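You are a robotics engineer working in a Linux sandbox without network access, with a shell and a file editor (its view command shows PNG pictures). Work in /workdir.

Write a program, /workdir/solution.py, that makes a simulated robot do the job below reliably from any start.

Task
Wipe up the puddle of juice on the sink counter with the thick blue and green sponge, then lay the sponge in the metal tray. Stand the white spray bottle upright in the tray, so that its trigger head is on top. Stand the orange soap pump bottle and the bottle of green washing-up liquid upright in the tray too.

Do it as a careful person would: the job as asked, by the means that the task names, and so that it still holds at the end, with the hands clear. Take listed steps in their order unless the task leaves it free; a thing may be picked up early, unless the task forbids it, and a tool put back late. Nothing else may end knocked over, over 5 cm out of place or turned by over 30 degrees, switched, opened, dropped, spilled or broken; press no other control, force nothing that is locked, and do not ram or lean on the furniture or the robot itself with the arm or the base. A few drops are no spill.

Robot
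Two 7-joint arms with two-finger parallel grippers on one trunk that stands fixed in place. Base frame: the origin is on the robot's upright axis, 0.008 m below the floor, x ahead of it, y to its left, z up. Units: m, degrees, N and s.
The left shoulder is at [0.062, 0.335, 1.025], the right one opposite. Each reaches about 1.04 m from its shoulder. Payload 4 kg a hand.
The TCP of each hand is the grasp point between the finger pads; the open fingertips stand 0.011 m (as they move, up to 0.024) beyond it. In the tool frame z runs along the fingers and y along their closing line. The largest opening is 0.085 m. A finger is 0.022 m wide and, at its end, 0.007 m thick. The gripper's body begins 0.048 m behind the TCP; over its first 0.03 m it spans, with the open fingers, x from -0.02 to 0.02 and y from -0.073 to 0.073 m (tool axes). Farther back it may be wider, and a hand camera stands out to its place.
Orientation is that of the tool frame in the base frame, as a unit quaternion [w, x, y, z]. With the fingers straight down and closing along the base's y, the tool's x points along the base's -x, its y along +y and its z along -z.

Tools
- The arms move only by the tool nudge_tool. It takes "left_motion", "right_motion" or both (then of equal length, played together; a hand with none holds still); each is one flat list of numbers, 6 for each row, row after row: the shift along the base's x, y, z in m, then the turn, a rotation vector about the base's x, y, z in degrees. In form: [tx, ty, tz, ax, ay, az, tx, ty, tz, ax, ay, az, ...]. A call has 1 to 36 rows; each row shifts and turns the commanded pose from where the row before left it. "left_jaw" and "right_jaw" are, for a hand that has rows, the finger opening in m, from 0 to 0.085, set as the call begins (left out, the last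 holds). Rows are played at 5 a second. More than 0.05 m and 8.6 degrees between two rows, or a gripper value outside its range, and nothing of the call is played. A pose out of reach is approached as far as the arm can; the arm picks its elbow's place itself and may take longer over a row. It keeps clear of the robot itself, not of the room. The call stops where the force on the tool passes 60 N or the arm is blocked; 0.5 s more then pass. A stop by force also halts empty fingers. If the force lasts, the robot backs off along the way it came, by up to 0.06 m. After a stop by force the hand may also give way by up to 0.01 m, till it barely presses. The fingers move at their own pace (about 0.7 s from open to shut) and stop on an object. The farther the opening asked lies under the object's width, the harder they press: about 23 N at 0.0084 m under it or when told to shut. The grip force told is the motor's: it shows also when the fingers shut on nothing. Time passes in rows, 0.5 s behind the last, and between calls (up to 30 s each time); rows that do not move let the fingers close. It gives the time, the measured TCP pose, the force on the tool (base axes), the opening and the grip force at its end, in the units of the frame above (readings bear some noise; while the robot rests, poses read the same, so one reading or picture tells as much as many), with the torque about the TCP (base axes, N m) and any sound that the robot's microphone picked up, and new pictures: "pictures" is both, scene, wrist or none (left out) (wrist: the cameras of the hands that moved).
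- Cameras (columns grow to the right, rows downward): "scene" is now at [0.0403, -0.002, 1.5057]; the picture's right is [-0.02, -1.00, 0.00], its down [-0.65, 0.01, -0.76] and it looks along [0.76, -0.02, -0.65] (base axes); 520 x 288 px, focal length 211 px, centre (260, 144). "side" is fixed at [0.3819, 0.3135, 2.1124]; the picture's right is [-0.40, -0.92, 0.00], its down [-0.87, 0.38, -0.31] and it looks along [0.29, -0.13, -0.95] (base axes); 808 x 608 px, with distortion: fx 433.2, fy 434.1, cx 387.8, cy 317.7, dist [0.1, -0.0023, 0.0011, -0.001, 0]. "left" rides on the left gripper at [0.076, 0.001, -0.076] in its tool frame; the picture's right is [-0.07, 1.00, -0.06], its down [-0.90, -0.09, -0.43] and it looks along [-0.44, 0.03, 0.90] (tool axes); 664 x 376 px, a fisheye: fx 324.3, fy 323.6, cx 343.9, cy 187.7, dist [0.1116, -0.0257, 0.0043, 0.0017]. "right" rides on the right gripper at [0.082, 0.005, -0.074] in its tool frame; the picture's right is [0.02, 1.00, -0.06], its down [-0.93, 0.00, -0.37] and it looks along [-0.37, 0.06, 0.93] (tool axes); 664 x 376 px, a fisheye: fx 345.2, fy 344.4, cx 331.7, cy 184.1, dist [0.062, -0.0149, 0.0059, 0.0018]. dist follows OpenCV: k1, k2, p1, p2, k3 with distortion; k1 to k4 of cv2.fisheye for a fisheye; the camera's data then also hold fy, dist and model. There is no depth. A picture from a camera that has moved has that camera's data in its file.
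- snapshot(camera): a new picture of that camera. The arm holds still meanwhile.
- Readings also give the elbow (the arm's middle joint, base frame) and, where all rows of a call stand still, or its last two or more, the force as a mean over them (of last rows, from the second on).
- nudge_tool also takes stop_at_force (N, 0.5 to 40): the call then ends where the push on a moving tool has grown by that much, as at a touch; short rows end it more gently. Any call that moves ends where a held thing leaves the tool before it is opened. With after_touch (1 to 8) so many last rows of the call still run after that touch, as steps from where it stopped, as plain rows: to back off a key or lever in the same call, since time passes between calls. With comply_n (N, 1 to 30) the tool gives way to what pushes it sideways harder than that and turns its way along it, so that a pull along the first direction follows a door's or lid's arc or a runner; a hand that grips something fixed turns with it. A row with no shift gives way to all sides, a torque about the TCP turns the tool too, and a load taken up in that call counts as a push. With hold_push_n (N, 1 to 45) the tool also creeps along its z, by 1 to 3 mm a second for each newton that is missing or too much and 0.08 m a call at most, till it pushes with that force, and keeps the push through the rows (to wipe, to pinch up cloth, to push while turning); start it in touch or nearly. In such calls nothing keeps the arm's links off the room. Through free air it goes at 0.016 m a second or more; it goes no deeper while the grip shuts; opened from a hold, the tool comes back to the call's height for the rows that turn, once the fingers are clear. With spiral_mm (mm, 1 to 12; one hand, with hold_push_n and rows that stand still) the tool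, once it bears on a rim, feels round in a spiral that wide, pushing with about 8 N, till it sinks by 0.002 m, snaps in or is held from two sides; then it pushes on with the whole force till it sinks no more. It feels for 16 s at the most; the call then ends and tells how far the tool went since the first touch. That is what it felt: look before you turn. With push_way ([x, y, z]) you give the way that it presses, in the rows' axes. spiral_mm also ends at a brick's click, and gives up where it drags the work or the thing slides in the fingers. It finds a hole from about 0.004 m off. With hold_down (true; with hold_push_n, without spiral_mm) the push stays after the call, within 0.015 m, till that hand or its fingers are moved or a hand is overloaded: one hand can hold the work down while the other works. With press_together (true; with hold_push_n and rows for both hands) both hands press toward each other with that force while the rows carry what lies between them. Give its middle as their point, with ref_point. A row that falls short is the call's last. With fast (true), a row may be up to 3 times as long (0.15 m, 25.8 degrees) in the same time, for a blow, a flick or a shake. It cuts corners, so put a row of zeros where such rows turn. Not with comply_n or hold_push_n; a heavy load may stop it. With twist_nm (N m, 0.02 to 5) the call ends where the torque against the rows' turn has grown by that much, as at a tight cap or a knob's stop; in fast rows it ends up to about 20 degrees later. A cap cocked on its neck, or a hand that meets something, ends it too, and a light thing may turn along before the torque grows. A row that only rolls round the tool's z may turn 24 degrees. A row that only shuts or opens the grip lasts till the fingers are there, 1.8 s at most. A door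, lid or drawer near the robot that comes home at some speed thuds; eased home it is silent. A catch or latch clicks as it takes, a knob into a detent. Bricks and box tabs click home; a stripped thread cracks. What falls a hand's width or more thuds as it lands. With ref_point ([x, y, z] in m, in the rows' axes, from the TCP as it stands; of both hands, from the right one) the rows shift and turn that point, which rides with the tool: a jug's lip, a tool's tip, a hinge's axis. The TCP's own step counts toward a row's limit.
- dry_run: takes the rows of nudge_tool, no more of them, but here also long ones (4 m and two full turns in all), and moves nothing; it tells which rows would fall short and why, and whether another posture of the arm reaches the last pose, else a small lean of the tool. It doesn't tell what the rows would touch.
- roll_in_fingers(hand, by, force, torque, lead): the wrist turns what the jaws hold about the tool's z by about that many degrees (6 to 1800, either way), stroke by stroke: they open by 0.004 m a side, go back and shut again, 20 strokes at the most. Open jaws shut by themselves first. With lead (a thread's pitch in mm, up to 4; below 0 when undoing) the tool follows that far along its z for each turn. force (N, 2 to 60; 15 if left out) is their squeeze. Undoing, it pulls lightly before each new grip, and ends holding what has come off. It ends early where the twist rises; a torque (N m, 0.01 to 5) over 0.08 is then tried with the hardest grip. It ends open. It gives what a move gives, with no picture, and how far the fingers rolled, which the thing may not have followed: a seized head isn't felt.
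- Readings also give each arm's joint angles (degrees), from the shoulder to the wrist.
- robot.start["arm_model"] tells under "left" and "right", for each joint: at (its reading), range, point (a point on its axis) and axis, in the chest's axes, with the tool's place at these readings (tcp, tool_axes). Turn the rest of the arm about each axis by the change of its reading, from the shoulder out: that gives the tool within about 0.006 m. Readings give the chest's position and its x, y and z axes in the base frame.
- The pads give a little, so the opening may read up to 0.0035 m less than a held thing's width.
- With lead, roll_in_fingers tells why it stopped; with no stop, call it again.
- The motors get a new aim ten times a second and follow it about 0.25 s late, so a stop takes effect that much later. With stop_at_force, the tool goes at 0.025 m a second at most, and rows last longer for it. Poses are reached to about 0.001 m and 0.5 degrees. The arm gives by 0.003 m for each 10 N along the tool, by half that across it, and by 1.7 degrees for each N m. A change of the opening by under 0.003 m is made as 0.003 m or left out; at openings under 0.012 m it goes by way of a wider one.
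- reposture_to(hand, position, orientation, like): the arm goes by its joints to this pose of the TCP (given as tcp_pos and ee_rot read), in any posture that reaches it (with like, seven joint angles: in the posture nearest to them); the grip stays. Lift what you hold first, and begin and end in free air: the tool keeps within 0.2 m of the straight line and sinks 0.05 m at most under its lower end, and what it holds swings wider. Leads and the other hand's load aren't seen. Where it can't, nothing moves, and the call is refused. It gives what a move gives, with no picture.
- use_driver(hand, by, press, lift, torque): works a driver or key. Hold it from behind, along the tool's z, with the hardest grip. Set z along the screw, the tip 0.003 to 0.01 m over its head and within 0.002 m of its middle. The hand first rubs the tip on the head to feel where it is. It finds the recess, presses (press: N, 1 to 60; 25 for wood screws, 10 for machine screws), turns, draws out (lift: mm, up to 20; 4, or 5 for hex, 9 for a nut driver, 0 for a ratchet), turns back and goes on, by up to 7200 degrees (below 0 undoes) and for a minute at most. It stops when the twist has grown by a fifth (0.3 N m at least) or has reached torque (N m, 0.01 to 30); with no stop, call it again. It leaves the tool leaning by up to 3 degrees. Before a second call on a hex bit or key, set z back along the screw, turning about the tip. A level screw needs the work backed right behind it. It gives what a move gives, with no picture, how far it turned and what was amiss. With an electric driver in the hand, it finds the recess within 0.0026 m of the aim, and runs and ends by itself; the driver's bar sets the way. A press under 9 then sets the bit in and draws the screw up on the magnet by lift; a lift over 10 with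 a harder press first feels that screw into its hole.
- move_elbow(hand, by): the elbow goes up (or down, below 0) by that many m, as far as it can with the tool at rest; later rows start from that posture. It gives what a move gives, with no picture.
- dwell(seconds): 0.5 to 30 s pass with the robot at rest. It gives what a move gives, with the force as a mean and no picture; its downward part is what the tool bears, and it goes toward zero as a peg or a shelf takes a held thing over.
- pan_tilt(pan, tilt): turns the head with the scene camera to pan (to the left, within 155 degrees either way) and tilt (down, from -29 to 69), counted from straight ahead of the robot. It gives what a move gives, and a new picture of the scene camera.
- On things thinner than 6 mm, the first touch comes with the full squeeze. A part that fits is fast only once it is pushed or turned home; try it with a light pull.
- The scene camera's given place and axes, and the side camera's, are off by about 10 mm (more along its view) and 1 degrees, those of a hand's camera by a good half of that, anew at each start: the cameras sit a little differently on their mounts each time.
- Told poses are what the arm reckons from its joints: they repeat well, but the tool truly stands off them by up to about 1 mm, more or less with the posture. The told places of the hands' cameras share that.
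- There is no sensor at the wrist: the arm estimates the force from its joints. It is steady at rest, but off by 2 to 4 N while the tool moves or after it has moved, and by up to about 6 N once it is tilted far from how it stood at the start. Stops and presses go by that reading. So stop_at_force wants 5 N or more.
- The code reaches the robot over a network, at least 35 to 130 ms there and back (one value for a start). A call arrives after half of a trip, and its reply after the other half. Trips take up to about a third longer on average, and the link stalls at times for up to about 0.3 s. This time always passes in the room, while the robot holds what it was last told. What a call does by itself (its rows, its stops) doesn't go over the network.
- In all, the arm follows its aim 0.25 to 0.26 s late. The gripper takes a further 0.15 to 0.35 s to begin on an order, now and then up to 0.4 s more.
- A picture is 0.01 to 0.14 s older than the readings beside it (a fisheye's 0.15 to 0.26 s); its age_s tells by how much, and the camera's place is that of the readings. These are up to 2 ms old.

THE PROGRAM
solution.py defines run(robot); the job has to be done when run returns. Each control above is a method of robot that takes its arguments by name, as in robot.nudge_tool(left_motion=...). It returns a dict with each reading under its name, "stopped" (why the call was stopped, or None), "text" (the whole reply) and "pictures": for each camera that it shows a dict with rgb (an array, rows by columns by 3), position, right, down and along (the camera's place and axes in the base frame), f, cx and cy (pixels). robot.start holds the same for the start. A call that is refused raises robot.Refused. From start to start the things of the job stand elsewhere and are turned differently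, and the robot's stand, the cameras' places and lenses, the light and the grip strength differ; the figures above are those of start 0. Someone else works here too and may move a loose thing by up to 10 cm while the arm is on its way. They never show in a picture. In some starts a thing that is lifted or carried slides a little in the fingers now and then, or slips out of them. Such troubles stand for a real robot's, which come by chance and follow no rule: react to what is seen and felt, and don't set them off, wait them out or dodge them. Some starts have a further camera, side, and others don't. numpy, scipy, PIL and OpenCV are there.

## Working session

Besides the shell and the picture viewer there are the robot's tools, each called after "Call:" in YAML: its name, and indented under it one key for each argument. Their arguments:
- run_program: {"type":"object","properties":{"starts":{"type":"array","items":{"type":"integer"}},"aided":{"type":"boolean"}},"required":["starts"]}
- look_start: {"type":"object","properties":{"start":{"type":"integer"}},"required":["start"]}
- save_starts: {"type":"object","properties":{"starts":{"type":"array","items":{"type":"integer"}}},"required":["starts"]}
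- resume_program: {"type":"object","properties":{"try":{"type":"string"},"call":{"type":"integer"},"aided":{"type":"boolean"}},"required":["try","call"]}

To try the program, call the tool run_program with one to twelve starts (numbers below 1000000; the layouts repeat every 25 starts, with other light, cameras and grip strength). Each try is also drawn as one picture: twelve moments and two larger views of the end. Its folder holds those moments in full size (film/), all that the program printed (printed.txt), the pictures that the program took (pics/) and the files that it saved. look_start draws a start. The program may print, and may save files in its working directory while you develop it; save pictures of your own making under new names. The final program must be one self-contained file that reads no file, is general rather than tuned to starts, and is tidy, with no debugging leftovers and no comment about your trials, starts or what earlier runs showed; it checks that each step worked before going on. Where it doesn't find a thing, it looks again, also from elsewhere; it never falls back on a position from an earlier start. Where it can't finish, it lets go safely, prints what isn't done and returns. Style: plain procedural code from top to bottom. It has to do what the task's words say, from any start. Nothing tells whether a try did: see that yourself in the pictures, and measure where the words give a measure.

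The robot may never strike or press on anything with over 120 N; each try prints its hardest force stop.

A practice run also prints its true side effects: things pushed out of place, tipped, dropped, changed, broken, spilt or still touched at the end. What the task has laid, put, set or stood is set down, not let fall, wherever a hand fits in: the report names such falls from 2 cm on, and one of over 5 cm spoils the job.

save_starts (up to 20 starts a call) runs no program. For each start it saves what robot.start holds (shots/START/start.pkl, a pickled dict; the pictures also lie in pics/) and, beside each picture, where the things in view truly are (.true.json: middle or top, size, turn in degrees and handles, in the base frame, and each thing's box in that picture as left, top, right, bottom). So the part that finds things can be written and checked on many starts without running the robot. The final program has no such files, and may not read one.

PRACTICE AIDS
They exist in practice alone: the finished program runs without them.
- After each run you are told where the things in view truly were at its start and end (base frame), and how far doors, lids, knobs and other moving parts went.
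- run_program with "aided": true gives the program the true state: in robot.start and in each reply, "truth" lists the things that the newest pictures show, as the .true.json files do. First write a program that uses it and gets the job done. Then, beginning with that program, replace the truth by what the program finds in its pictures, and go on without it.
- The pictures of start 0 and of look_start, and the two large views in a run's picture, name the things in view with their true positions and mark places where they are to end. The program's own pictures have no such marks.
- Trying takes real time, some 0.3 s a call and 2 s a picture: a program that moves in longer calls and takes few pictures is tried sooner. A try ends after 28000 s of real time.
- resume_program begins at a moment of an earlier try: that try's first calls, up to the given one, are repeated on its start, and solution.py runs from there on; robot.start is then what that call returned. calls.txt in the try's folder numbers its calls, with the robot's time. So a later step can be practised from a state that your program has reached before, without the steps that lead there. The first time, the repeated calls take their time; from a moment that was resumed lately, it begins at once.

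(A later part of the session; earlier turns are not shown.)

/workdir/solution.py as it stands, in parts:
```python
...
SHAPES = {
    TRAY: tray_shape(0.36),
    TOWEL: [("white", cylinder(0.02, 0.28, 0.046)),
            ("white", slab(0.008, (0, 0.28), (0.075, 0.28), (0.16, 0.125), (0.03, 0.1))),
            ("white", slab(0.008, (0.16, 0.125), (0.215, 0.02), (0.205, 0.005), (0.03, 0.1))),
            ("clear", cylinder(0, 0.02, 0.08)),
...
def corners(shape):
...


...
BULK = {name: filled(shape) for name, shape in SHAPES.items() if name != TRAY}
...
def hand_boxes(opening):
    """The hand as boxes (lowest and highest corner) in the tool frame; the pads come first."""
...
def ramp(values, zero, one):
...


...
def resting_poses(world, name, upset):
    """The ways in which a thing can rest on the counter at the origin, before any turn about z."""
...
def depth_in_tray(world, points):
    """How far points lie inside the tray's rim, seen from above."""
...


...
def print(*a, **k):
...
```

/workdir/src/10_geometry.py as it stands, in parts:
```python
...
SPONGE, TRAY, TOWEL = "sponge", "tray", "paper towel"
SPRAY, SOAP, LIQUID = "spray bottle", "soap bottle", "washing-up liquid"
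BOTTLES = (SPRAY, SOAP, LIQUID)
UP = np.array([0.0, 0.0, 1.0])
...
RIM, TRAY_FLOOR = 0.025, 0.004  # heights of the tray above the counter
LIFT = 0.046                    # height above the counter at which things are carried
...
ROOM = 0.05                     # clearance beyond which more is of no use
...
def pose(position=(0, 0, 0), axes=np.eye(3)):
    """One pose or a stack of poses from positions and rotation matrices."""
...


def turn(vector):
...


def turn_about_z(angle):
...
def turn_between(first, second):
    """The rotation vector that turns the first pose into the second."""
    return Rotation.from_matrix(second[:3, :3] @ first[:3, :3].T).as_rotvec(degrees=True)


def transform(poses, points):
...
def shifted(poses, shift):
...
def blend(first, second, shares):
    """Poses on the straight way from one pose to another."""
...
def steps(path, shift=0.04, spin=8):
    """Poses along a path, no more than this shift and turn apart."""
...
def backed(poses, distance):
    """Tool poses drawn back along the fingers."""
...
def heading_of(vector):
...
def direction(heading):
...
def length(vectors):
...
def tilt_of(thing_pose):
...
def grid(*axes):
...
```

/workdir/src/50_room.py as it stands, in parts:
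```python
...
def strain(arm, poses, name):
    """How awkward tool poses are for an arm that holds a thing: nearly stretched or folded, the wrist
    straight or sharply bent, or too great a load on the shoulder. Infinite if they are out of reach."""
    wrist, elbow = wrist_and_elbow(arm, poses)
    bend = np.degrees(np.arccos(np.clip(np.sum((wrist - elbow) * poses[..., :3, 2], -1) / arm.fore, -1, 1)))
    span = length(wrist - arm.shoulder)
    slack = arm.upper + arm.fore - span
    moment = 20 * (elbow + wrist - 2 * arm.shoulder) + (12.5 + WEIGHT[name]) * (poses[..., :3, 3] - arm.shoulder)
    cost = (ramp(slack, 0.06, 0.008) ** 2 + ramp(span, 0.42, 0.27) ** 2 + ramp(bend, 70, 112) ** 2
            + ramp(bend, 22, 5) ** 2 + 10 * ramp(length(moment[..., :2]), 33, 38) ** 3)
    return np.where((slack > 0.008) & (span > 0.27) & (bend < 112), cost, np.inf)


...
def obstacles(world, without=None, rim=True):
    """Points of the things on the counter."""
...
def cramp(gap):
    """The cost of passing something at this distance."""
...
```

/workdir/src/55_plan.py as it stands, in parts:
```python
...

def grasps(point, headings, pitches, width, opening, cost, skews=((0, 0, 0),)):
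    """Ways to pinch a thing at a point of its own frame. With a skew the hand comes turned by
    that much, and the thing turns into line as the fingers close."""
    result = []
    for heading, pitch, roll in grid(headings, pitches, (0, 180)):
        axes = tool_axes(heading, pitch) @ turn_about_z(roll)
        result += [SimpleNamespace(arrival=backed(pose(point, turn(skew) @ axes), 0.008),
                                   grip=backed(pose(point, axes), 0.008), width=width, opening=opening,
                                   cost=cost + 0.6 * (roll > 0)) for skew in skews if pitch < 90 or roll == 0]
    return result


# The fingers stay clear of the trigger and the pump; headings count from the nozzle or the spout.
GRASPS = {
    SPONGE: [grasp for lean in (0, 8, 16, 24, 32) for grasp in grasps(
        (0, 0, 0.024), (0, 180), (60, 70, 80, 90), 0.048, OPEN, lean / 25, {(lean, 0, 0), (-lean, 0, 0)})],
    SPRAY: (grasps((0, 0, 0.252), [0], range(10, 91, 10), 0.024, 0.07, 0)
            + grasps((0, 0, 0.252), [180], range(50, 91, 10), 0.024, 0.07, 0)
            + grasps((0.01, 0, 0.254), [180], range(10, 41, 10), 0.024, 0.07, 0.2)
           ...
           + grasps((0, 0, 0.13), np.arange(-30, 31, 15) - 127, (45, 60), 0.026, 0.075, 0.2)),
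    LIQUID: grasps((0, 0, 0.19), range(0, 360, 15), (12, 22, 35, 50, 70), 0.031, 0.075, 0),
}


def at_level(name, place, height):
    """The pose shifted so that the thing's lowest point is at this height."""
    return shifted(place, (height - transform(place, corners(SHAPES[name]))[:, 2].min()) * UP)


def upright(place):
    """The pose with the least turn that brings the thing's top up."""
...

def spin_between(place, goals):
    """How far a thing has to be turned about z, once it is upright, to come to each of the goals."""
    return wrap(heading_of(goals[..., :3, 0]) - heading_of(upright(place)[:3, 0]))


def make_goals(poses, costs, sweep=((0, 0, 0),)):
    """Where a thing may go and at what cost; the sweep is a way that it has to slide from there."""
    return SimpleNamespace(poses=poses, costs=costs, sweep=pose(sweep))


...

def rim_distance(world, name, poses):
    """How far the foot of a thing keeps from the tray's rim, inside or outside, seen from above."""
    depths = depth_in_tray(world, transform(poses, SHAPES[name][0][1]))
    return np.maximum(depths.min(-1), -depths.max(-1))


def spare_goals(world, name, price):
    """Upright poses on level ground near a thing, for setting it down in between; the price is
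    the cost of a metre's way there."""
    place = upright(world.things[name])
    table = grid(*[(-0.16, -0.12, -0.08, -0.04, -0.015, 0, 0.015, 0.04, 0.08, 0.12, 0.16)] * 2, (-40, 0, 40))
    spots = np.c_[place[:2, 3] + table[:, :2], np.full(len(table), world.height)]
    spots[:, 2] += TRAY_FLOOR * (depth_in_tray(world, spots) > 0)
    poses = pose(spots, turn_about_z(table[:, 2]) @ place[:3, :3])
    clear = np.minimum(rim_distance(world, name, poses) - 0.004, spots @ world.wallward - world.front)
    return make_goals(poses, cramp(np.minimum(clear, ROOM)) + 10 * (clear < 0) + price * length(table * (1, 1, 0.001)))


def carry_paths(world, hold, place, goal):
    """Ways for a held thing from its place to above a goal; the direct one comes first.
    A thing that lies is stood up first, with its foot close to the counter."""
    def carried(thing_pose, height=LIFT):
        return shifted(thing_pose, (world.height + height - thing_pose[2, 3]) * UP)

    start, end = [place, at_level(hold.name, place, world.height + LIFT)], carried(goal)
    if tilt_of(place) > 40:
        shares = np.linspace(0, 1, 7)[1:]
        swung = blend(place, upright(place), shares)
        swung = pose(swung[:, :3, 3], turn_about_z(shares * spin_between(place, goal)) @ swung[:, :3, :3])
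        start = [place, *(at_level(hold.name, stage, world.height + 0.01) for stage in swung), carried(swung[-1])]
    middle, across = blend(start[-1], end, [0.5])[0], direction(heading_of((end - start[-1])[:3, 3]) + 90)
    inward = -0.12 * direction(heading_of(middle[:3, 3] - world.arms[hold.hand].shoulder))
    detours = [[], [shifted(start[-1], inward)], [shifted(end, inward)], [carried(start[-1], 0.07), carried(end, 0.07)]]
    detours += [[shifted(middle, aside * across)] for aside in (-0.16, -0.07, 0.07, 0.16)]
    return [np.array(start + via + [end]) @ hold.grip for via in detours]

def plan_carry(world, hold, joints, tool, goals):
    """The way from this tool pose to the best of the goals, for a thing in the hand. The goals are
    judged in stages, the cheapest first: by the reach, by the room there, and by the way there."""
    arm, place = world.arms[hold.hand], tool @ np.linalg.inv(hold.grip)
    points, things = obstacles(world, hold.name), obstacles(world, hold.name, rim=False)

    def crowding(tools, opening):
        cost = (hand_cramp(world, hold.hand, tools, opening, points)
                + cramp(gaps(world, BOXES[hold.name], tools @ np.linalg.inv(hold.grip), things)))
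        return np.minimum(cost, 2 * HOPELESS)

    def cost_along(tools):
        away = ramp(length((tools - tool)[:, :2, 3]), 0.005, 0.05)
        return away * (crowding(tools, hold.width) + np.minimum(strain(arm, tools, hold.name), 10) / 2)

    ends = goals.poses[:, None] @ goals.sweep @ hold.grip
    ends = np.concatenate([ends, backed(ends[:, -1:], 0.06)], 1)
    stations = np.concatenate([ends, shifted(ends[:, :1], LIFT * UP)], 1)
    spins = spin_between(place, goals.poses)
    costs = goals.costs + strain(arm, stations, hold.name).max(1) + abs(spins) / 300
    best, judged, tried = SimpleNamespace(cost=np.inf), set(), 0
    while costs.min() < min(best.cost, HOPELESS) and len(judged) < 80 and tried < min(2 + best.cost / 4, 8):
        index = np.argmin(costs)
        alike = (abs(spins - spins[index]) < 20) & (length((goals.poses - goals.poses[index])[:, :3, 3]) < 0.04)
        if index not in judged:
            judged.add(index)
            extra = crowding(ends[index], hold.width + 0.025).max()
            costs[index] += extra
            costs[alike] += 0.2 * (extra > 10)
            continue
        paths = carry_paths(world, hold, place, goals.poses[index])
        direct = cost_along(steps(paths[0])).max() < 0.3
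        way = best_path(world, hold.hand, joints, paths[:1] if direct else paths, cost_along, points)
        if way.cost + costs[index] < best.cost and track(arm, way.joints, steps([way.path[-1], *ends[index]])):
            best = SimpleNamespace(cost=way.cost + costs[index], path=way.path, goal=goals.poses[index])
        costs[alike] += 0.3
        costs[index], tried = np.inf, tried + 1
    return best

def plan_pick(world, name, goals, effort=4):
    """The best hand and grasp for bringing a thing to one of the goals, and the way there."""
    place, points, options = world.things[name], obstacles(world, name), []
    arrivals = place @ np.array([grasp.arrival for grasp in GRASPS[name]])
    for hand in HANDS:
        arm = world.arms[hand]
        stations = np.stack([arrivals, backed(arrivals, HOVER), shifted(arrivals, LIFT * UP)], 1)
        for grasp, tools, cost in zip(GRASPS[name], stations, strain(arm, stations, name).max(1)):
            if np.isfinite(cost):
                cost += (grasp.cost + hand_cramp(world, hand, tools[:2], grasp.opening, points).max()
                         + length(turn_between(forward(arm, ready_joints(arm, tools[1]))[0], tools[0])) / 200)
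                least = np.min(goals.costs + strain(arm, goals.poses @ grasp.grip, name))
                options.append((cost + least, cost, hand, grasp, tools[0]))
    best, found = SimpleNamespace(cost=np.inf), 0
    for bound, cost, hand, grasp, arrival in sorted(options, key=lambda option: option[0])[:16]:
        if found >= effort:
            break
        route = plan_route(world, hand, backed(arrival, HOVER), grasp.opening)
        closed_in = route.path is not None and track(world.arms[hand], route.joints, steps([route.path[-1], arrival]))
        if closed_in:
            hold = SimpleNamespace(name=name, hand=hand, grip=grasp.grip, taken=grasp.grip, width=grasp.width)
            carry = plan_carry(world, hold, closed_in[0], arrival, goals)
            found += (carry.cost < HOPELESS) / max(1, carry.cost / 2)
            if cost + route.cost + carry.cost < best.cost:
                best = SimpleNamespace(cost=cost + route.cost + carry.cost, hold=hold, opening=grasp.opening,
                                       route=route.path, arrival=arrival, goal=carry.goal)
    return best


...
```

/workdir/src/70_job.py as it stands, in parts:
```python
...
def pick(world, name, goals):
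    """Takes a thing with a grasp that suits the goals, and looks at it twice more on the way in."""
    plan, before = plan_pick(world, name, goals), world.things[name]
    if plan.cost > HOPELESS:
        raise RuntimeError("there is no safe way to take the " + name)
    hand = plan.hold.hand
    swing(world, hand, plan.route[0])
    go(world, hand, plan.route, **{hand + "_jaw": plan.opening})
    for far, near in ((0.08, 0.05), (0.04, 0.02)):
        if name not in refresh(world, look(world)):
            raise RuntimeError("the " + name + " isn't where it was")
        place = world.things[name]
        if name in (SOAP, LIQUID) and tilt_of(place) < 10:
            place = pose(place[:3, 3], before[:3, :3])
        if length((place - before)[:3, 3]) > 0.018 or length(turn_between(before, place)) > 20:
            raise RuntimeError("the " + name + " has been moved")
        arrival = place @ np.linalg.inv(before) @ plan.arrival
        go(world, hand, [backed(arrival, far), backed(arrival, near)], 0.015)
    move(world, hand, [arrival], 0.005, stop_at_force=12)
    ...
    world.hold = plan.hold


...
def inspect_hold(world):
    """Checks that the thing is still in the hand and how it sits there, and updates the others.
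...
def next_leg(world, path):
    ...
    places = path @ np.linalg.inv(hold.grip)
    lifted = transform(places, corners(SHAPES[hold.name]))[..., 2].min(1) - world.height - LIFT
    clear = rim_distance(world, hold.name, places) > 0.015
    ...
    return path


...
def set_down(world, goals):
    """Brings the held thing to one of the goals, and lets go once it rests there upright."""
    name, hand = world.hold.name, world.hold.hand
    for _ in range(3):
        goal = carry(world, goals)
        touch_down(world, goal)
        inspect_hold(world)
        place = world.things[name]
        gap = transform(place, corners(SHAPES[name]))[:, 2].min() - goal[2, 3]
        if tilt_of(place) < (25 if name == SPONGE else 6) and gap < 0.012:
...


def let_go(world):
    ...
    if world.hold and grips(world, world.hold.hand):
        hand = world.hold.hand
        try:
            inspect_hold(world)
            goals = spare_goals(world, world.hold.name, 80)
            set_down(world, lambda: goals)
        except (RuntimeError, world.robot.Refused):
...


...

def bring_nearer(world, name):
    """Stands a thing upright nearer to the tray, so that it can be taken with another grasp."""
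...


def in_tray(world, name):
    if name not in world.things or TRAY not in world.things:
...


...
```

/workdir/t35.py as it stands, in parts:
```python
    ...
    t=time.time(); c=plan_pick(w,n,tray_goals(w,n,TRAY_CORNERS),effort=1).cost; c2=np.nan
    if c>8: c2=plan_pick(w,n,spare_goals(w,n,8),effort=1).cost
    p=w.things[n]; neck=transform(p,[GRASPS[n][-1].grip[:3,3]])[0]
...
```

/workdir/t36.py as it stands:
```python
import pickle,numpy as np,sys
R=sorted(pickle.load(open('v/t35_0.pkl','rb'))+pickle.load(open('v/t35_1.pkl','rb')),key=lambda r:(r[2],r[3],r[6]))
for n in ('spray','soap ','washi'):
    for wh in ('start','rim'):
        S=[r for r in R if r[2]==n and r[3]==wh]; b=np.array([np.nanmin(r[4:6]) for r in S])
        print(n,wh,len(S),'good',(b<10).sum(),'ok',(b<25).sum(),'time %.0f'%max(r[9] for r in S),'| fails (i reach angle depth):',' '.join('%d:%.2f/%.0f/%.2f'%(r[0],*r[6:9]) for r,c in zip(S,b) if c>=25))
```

```bash
cd /workdir && rm -rf src_v2 && cp -r src src_v2 && python3 - <<'E'
p='src/55_plan.py'; s=open(p).read()
s=s.replace('''def grasps(point, headings, pitches, width, opening, cost, skews=((0, 0, 0),)):''','''def grasps(point, headings, pitches, width, opening, cost, skews=((0, 0, 0),), short=0.008):''')
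s=s.replace("turn(skew) @ axes), 0.008)","turn(skew) @ axes), short)").replace("backed(pose(point, axes), 0.008)","backed(pose(point, axes), short)")
s=s.replace('''# The fingers stay clear of the trigger''','''def lying_grasps(name, height, width):
    """Ways to pinch a lying bottle by its neck. A hand that leans aside opens less, to stay off the counter."""
    result = []
    for lean in (-40, -30, -15, 0, 15, 30, 40):
        for grasp in grasps((0, 0, height), (lean - 90, lean + 90), (-50, -35, -15, 12, 25, 40, 55, 68), width,
                            width + 0.042 - 0.0008 * abs(lean), abs(lean) / 15, short=0.008 + 0.0002 * abs(lean)):
            boxes, points = hand_boxes(grasp.opening), transform(np.linalg.inv(grasp.grip), BULK[name])[:, None]
            if not ((points > boxes[:, 0] - 0.002) & (points < boxes[:, 1] + 0.002)).all(2).any():
                result.append(grasp)
    return result


# The fingers stay clear of the trigger''')
s=s.replace('''0.031, 0.075, 0),
}
''','''0.031, 0.075, 0),
}
LYING_GRASPS = {SPRAY: lying_grasps(SPRAY, 0.185, 0.034), SOAP: lying_grasps(SOAP, 0.13, 0.026),
                LIQUID: lying_grasps(LIQUID, 0.19, 0.031)}
''')
i=s.index('def spin_between'); j=s.index('def make_goals')
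s=s[:i]+'''def settled(world, name, place):
    """The pose with the least turn in which the thing can rest, standing or lying."""
    rests = [pose(axes=rest[:3, :3]) for rest in resting_poses(world, name, True)]
    rest = min(rests, key=lambda rest: tilt_of(place @ rest.T))
    return upright(place @ rest.T) @ rest


'''+s[j:]
i=s.index('def rim_distance'); j=s.index('def plan_carry')
s=s[:i]+'''def rim_distance(world, name, poses):
    """How far the foot of a thing, or all of it if it lies, keeps from the tray's rim, seen from above."""
    points = SHAPES[name][0][1] if tilt_of(poses[0]) < 45 else BULK[name][::5]
    depths = depth_in_tray(world, transform(poses, points))
    return np.maximum(depths.min(1), -depths.max(1))


def spare_goals(world, name, places, extra_cost):
    """Poses on level ground, shifted and turned from these places, for setting a thing down in between."""
    offsets = np.linspace(-1, 1, 19)
    table = grid(*[0.42 * offsets * abs(offsets) ** 0.5] * 2, [0], np.arange(0, 360, 45))
    poses = np.concatenate([pose(at_level(name, place, world.height)[:3, 3] + table[:, :3],
                                 turn_about_z(table[:, 3]) @ place[:3, :3]) for place in places])
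    middles = transform(poses, [SHAPES[name][0][1].mean(0)])[:, 0]
    poses[:, 2, 3] += TRAY_FLOOR * (depth_in_tray(world, middles) > 0)
    clear = np.concatenate([rim_distance(world, name, part) for part in np.split(poses, len(places))])
    clear = np.minimum(clear - 0.004, middles @ world.wallward - world.front - 0.02)
    costs = cramp(np.minimum(clear, ROOM)) + 10 * (clear < 0) + extra_cost(poses)
    best = np.argsort(costs)[:400]
    return make_goals(poses[best], costs[best])


def carry_paths(world, hold, tool, goal):
    """Ways for a hand to lift its thing and bring it above a goal; the direct one comes first."""
    end = goal @ hold.grip
    middle, across = blend(tool, end, [0.5])[0], direction(heading_of((end - tool)[:3, 3]) + 90)
    inward = -0.12 * direction(heading_of(middle[:3, 3] - world.arms[hold.hand].shoulder))
    detours = [([], LIFT), ([], 0.07), ([shifted(tool, inward)], LIFT), ([shifted(end, inward)], LIFT)]
    detours += [([shifted(middle, aside * across)], LIFT) for aside in (-0.16, -0.07, 0.07, 0.16)]
    return [np.r_[[tool], at_level(hold.name, steps([tool, *via, end]) @ np.linalg.inv(hold.grip),
                                   world.height + height) @ hold.grip] for via, height in detours]


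'''+s[j:]
s=s.replace('''def at_level(name, place, height):
    """The pose shifted so that the thing's lowest point is at this height."""
    return shifted(place, (height - transform(place, corners(SHAPES[name]))[:, 2].min()) * UP)
''','''def level_of(name, poses):
    """The height of a thing's lowest point."""
    return transform(poses, corners(SHAPES[name]))[..., 2].min(-1)


def at_level(name, poses, height):
    return shifted(poses, np.multiply.outer(height - level_of(name, poses), UP))
''')
s=s.replace('''    arm, place = world.arms[hold.hand], tool @ np.linalg.inv(hold.grip)
    points, things = obstacles(world, hold.name), obstacles(world, hold.name, rim=False)
''','''    arm, points, things = world.arms[hold.hand], obstacles(world, hold.name), obstacles(world, hold.name, rim=False)
''')
s=s.replace('''    spins = spin_between(place, goals.poses)
    costs = goals.costs + strain(arm, stations, hold.name).max(1) + abs(spins) / 300
''','''    spins = turn_between(tool, ends[:, 0])
    costs = goals.costs + strain(arm, stations, hold.name).max(1) + length(spins) / 300
''').replace("(abs(spins - spins[index]) < 20)","(length(spins - spins[index]) < 20)").replace("carry_paths(world, hold, place, goals.poses[index])","carry_paths(world, hold, tool, goals.poses[index])")
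s=s.replace('''    arrivals = place @ np.array([grasp.arrival for grasp in GRASPS[name]])
''','''    choices = LYING_GRASPS[name] if name in BOTTLES and tilt_of(place) > 45 else GRASPS[name]
    arrivals = place @ np.array([grasp.arrival for grasp in choices])
''').replace("zip(GRASPS[name], stations","zip(choices, stations")
open(p,'w').write(s)

p='src/10_geometry.py'; s=open(p).read()
s=s.replace("Rotation.from_matrix(second[:3, :3] @ first[:3, :3].T)","Rotation.from_matrix(second[..., :3, :3] @ first[:3, :3].T)")
open(p,'w').write(s)

p='src/70_job.py'; s=open(p).read()
s=s.replace("transform(places, corners(SHAPES[hold.name]))[..., 2].min(1) - world.height - LIFT","level_of(hold.name, places) - world.height - LIFT")
s=s.replace('''        place = world.things[name]
        gap = transform(place, corners(SHAPES[name]))[:, 2].min() - goal[2, 3]
        if tilt_of(place) < (25 if name == SPONGE else 6) and gap < 0.012:
            world.things[name] = at_level(name, upright(place), goal[2, 3])
''','''        place = world.things[name]
        rest = at_level(name, settled(world, name, place), level_of(name, goal))
        if length(turn_between(place, rest)) < (25 if name == SPONGE else 6) and (place - rest)[2, 3] < 0.013:
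            world.things[name] = rest
''').replace("once it rests there upright","once it rests there")
s=s.replace('''        hand = world.hold.hand
        try:
            inspect_hold(world)
            goals = spare_goals(world, world.hold.name, 80)
''','''        name, hand = world.hold.name, world.hold.hand
        try:
            inspect_hold(world)
            place = settled(world, name, world.things[name])
            goals = spare_goals(world, name, [place], lambda poses: 80 * length((poses - place)[:, :2, 3])
                                + 0.08 * length(turn_between(place, poses)))
''')
i=s.index('def bring_nearer'); j=s.index('def in_tray')
s=s[:i]+'''def handy_goals(world, name):
    place, arm = world.things[name], world.arms

    def extra_cost(poses):
        tops = transform(poses, [GRASPS[name][0].grip[:3, 3]])[:, 0]
        reach = np.min([length((tops - arm.shoulder)[:, :2]) for arm in world.arms.values()], 0)
        lying = 3 + 4 * ramp(reach, 0.5, 0.7) + 2 * ramp(poses[:, :3, 2] @ world.wallward, 0.7, -0.7)
        return (10 * ramp(-depth_in_tray(world, tops), 0.15, 0.45) + 10 * ramp(length((poses - place)[:, :2, 3]), 0.06, 0)
                + lying * (poses[:, 2, 2] < 0.5))

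    return spare_goals(world, name, [upright(place), place], extra_cost)


def bring_nearer(world, name):
    """Moves a thing to where it can be taken with a better grasp."""
    goals = handy_goals(world, name)
    pick(world, name, goals)
    set_down(world, lambda: goals)


'''+s[j:]
open(p,'w').write(s)
s=open('t35.py').read().replace("spare_goals(w,n,8)","handy_goals(w,n)"); open('t35.py','w').write(s)

p='src/50_room.py'; s=open(p).read()
s=s.replace("(slack > 0.008) & (span > 0.27) & (bend < 112), cost","(slack > 0.008) & (span > 0.27) & (bend < 112) & (poses[..., 2, 2] < 0.1), cost")
open(p,'w').write(s)
E
export OMP_NUM_THREADS=1 OPENBLAS_NUM_THREADS=1; bash build.sh; python3 -c "
import solution as M; print({k:len(v) for k,v in M.LYING_GRASPS.items()})"; time (python3 t35.py 0 & python3 t35.py 1; wait); python3 t36.py
```

```text
1579 solution.py
{'spray bottle': 80, 'soap bottle': 164, 'washing-up liquid': 182}
spray start 20 good 16 ok 16 time 1 | fails (i reach angle depth): 60:0.67/171/-0.27 107:0.70/175/-0.28 96:0.76/153/-0.34 30:0.82/90/-0.46
spray rim 19 good 16 ok 16 time 1 | fails (i reach angle depth): 73:0.73/153/-0.07 91:0.92/161/-0.11 49:0.97/167/-0.19
soap  start 20 good 9 ok 10 time 11 | fails (i reach angle depth): 26:0.78/72/-0.30 50:0.82/72/-0.26 74:0.85/122/-0.22 97:0.87/66/-0.16 2:0.87/83/-0.10 86:0.87/109/-0.07 56:0.88/162/-0.19 16:0.91/102/-0.18 80:0.92/93/-0.23 44:0.96/111/-0.21
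soap  rim 20 good 6 ok 6 time 1 | fails (i reach angle depth): 33:0.70/131/-0.16 98:0.77/85/-0.17 116:0.78/138/-0.09 57:0.79/154/-0.16 21:0.83/82/-0.13 93:0.87/167/-0.12 110:0.87/134/-0.17 45:0.88/127/-0.14 104:0.92/136/-0.13 3:0.96/122/-0.16 81:0.97/118/-0.18 63:0.97/139/-0.18 51:1.00/141/-0.13 69:1.01/166/-0.19
washi start 20 good 13 ok 13 time 8 | fails (i reach angle depth): 111:0.89/125/-0.07 88:0.92/85/-0.37 105:0.93/154/-0.42 14:0.97/142/-0.26 94:0.99/124/-0.56 10:1.00/147/-0.18 40:1.00/123/-0.37
washi rim 20 good 6 ok 6 time 1 | fails (i reach angle depth): 71:0.78/165/-0.25 35:0.80/179/-0.26 118:0.80/162/-0.22 59:0.83/150/-0.23 5:0.88/118/-0.20 41:0.88/127/-0.26 23:0.89/152/-0.23 89:0.90/176/-0.19 53:0.94/165/-0.21 100:0.98/152/-0.18 77:0.98/165/-0.26 83:0.99/171/-0.15 47:1.02/163/-0.23 65:1.02/176/-0.21
real	0m30.108s
user	0m47.057s
sys	0m0.403s
```

```bash
cd /workdir && ls && wc -l src/* && cat build.sh && diff -r src src_v2 | head -400
```

```text
_all.py
brief.sh
build.sh
cal.pkl
camlib.py
debug_tail.py
dev.py
drop_tail.py
exp_head.py
fn.sh
kin.py
lk.py
lying.pkl
mont.py
par.sh
pics
rect.py
runs
shots
solution.py
src
src_v1
src_v2
start0
t1.py
t10.py
t11.py
t12.py
t13.py
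t14.py
t15.py
t16.py
t17.py
t2.py
t20.py
t21.py
t22.py
t23.py
t24.py
t25.py
t26.py
t27.py
t28.py
t29.py
t3.py
t30.py
t31.py
t32.py
t33.py
t34.py
t35.py
t36.py
t4.py
t5.py
t6.py
t7.py
t8.py
t9.py
v
variants.py
worlds.pkl
  135 src/10_geometry.py
   80 src/15_shapes.py
   55 src/20_robot.py
  187 src/30_camera.py
   43 src/35_counter.py
  216 src/40_things.py
   65 src/45_puddle.py
  140 src/50_room.py
  208 src/55_plan.py
  132 src/60_act.py
  248 src/70_job.py
 1509 total
cd /workdir; cat src/[0-9]*.py > solution.py; [ "$1" = final ] || cat debug_tail.py >> solution.py; python3 -c "import solution" && wc -l solution.py
diff -r src/10_geometry.py src_v2/10_geometry.py
53c53
<     return Rotation.from_matrix(second[..., :3, :3] @ first[:3, :3].T).as_rotvec(degrees=True)
---
>     return Rotation.from_matrix(second[:3, :3] @ first[:3, :3].T).as_rotvec(degrees=True)
diff -r src/50_room.py src_v2/50_room.py
25c25
<     return np.where((slack > 0.008) & (span > 0.27) & (bend < 112) & (poses[..., 2, 2] < 0.1), cost, np.inf)
---
>     return np.where((slack > 0.008) & (span > 0.27) & (bend < 112), cost, np.inf)
diff -r src/55_plan.py src_v2/55_plan.py
5c5
< def grasps(point, headings, pitches, width, opening, cost, skews=((0, 0, 0),), short=0.008):
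---
> def grasps(point, headings, pitches, width, opening, cost, skews=((0, 0, 0),)):
11,12c11,12
<         result += [SimpleNamespace(arrival=backed(pose(point, turn(skew) @ axes), short),
<                                    grip=backed(pose(point, axes), short), width=width, opening=opening,
---
>         result += [SimpleNamespace(arrival=backed(pose(point, turn(skew) @ axes), 0.008),
>                                    grip=backed(pose(point, axes), 0.008), width=width, opening=opening,
17,28d16
< def lying_grasps(name, height, width):
<     """Ways to pinch a lying bottle by its neck. A hand that leans aside opens less, to stay off the counter."""
<     result = []
<     for lean in (-40, -30, -15, 0, 15, 30, 40):
<         for grasp in grasps((0, 0, height), (lean - 90, lean + 90), (-50, -35, -15, 12, 25, 40, 55, 68), width,
<                             width + 0.042 - 0.0008 * abs(lean), abs(lean) / 15, short=0.008 + 0.0002 * abs(lean)):
<             boxes, points = hand_boxes(grasp.opening), transform(np.linalg.inv(grasp.grip), BULK[name])[:, None]
<             if not ((points > boxes[:, 0] - 0.002) & (points < boxes[:, 1] + 0.002)).all(2).any():
<                 result.append(grasp)
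<     return result
< 
< 
45,51d32
< LYING_GRASPS = {SPRAY: lying_grasps(SPRAY, 0.185, 0.034), SOAP: lying_grasps(SOAP, 0.13, 0.026),
<                 LIQUID: lying_grasps(LIQUID, 0.19, 0.031)}
< 
< 
< def level_of(name, poses):
<     """The height of a thing's lowest point."""
<     return transform(poses, corners(SHAPES[name]))[..., 2].min(-1)
54,55c35,37
< def at_level(name, poses, height):
<     return shifted(poses, np.multiply.outer(height - level_of(name, poses), UP))
---
> def at_level(name, place, height):
>     """The pose shifted so that the thing's lowest point is at this height."""
>     return shifted(place, (height - transform(place, corners(SHAPES[name]))[:, 2].min()) * UP)
64,68c46,48
< def settled(world, name, place):
<     """The pose with the least turn in which the thing can rest, standing or lying."""
<     rests = [pose(axes=rest[:3, :3]) for rest in resting_poses(world, name, True)]
<     rest = min(rests, key=lambda rest: tilt_of(place @ rest.T))
<     return upright(place @ rest.T) @ rest
---
> def spin_between(place, goals):
>     """How far a thing has to be turned about z, once it is upright, to come to each of the goals."""
>     return wrap(heading_of(goals[..., :3, 0]) - heading_of(upright(place)[:3, 0]))
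95,119c75,104
<     """How far the foot of a thing, or all of it if it lies, keeps from the tray's rim, seen from above."""
<     points = SHAPES[name][0][1] if tilt_of(poses[0]) < 45 else BULK[name][::5]
<     depths = depth_in_tray(world, transform(poses, points))
<     return np.maximum(depths.min(1), -depths.max(1))
< 
< 
< def spare_goals(world, name, places, extra_cost):
<     """Poses on level ground, shifted and turned from these places, for setting a thing down in between."""
<     offsets = np.linspace(-1, 1, 19)
<     table = grid(*[0.42 * offsets * abs(offsets) ** 0.5] * 2, [0], np.arange(0, 360, 45))
<     poses = np.concatenate([pose(at_level(name, place, world.height)[:3, 3] + table[:, :3],
<                                  turn_about_z(table[:, 3]) @ place[:3, :3]) for place in places])
<     middles = transform(poses, [SHAPES[name][0][1].mean(0)])[:, 0]
<     poses[:, 2, 3] += TRAY_FLOOR * (depth_in_tray(world, middles) > 0)
<     clear = np.concatenate([rim_distance(world, name, part) for part in np.split(poses, len(places))])
<     clear = np.minimum(clear - 0.004, middles @ world.wallward - world.front - 0.02)
<     costs = cramp(np.minimum(clear, ROOM)) + 10 * (clear < 0) + extra_cost(poses)
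<     best = np.argsort(costs)[:400]
<     return make_goals(poses[best], costs[best])
< 
< 
< def carry_paths(world, hold, tool, goal):
<     """Ways for a hand to lift its thing and bring it above a goal; the direct one comes first."""
<     end = goal @ hold.grip
<     middle, across = blend(tool, end, [0.5])[0], direction(heading_of((end - tool)[:3, 3]) + 90)
---
>     """How far the foot of a thing keeps from the tray's rim, inside or outside, seen from above."""
>     depths = depth_in_tray(world, transform(poses, SHAPES[name][0][1]))
>     return np.maximum(depths.min(-1), -depths.max(-1))
> 
> 
> def spare_goals(world, name, price):
>     """Upright poses on level ground near a thing, for setting it down in between; the price is
>     the cost of a metre's way there."""
>     place = upright(world.things[name])
>     table = grid(*[(-0.16, -0.12, -0.08, -0.04, -0.015, 0, 0.015, 0.04, 0.08, 0.12, 0.16)] * 2, (-40, 0, 40))
>     spots = np.c_[place[:2, 3] + table[:, :2], np.full(len(table), world.height)]
>     spots[:, 2] += TRAY_FLOOR * (depth_in_tray(world, spots) > 0)
>     poses = pose(spots, turn_about_z(table[:, 2]) @ place[:3, :3])
>     clear = np.minimum(rim_distance(world, name, poses) - 0.004, spots @ world.wallward - world.front)
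>     return make_goals(poses, cramp(np.minimum(clear, ROOM)) + 10 * (clear < 0) + price * length(table * (1, 1, 0.001)))
> 
> 
> def carry_paths(world, hold, place, goal):
>     """Ways for a held thing from its place to above a goal; the direct one comes first.
>     A thing that lies is stood up first, with its foot close to the counter."""
>     def carried(thing_pose, height=LIFT):
>         return shifted(thing_pose, (world.height + height - thing_pose[2, 3]) * UP)
> 
>     start, end = [place, at_level(hold.name, place, world.height + LIFT)], carried(goal)
>     if tilt_of(place) > 40:
>         shares = np.linspace(0, 1, 7)[1:]
>         swung = blend(place, upright(place), shares)
>         swung = pose(swung[:, :3, 3], turn_about_z(shares * spin_between(place, goal)) @ swung[:, :3, :3])
>         start = [place, *(at_level(hold.name, stage, world.height + 0.01) for stage in swung), carried(swung[-1])]
>     middle, across = blend(start[-1], end, [0.5])[0], direction(heading_of((end - start[-1])[:3, 3]) + 90)
121,124c106,108
<     detours = [([], LIFT), ([], 0.07), ([shifted(tool, inward)], LIFT), ([shifted(end, inward)], LIFT)]
<     detours += [([shifted(middle, aside * across)], LIFT) for aside in (-0.16, -0.07, 0.07, 0.16)]
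<     return [np.r_[[tool], at_level(hold.name, steps([tool, *via, end]) @ np.linalg.inv(hold.grip),
<                                    world.height + height) @ hold.grip] for via, height in detours]
---
>     detours = [[], [shifted(start[-1], inward)], [shifted(end, inward)], [carried(start[-1], 0.07), carried(end, 0.07)]]
>     detours += [[shifted(middle, aside * across)] for aside in (-0.16, -0.07, 0.07, 0.16)]
>     return [np.array(start + via + [end]) @ hold.grip for via in detours]
130c114,115
<     arm, points, things = world.arms[hold.hand], obstacles(world, hold.name), obstacles(world, hold.name, rim=False)
---
>     arm, place = world.arms[hold.hand], tool @ np.linalg.inv(hold.grip)
>     points, things = obstacles(world, hold.name), obstacles(world, hold.name, rim=False)
144,145c129,130
<     spins = turn_between(tool, ends[:, 0])
<     costs = goals.costs + strain(arm, stations, hold.name).max(1) + length(spins) / 300
---
>     spins = spin_between(place, goals.poses)
>     costs = goals.costs + strain(arm, stations, hold.name).max(1) + abs(spins) / 300
149c134
<         alike = (length(spins - spins[index]) < 20) & (length((goals.poses - goals.poses[index])[:, :3, 3]) < 0.04)
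---
>         alike = (abs(spins - spins[index]) < 20) & (length((goals.poses - goals.poses[index])[:, :3, 3]) < 0.04)
156c141
<         paths = carry_paths(world, hold, tool, goals.poses[index])
---
>         paths = carry_paths(world, hold, place, goals.poses[index])
169,170c154
<     choices = LYING_GRASPS[name] if name in BOTTLES and tilt_of(place) > 45 else GRASPS[name]
<     arrivals = place @ np.array([grasp.arrival for grasp in choices])
---
>     arrivals = place @ np.array([grasp.arrival for grasp in GRASPS[name]])
174c158
<         for grasp, tools, cost in zip(choices, stations, strain(arm, stations, name).max(1)):
---
>         for grasp, tools, cost in zip(GRASPS[name], stations, strain(arm, stations, name).max(1)):
diff -r src/70_job.py src_v2/70_job.py
55c55
<     lifted = level_of(hold.name, places) - world.height - LIFT
---
>     lifted = transform(places, corners(SHAPES[hold.name]))[..., 2].min(1) - world.height - LIFT
104c104
<     """Brings the held thing to one of the goals, and lets go once it rests there."""
---
>     """Brings the held thing to one of the goals, and lets go once it rests there upright."""
111,113c111,113
<         rest = at_level(name, settled(world, name, place), level_of(name, goal))
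<         if length(turn_between(place, rest)) < (25 if name == SPONGE else 6) and (place - rest)[2, 3] < 0.013:
<             world.things[name] = rest
---
>         gap = transform(place, corners(SHAPES[name]))[:, 2].min() - goal[2, 3]
>         if tilt_of(place) < (25 if name == SPONGE else 6) and gap < 0.012:
>             world.things[name] = at_level(name, upright(place), goal[2, 3])
122c122
<         name, hand = world.hold.name, world.hold.hand
---
>         hand = world.hold.hand
125,127c125
<             place = settled(world, name, world.things[name])
<             goals = spare_goals(world, name, [place], lambda poses: 80 * length((poses - place)[:, :2, 3])
<                                 + 0.08 * length(turn_between(place, poses)))
---
>             goals = spare_goals(world, world.hold.name, 80)
180,192d177
< def handy_goals(world, name):
<     place, arm = world.things[name], world.arms
< 
<     def extra_cost(poses):
<         tops = transform(poses, [GRASPS[name][0].grip[:3, 3]])[:, 0]
<         reach = np.min([length((tops - arm.shoulder)[:, :2]) for arm in world.arms.values()], 0)
<         lying = 3 + 4 * ramp(reach, 0.5, 0.7) + 2 * ramp(poses[:, :3, 2] @ world.wallward, 0.7, -0.7)
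<         return (10 * ramp(-depth_in_tray(world, tops), 0.15, 0.45) + 10 * ramp(length((poses - place)[:, :2, 3]), 0.06, 0)
<                 + lying * (poses[:, 2, 2] < 0.5))
< 
<     return spare_goals(world, name, [upright(place), place], extra_cost)
< 
< 
194,195c179,182
<     """Moves a thing to where it can be taken with a better grasp."""
<     goals = handy_goals(world, name)
---
>     """Stands a thing upright nearer to the tray, so that it can be taken with another grasp."""
>     goals = spare_goals(world, name, 8)
>     distances = length((goals.poses - world.things[TRAY])[:, :2, 3])
>     goals.costs += 20 * (distances - distances.min())
```

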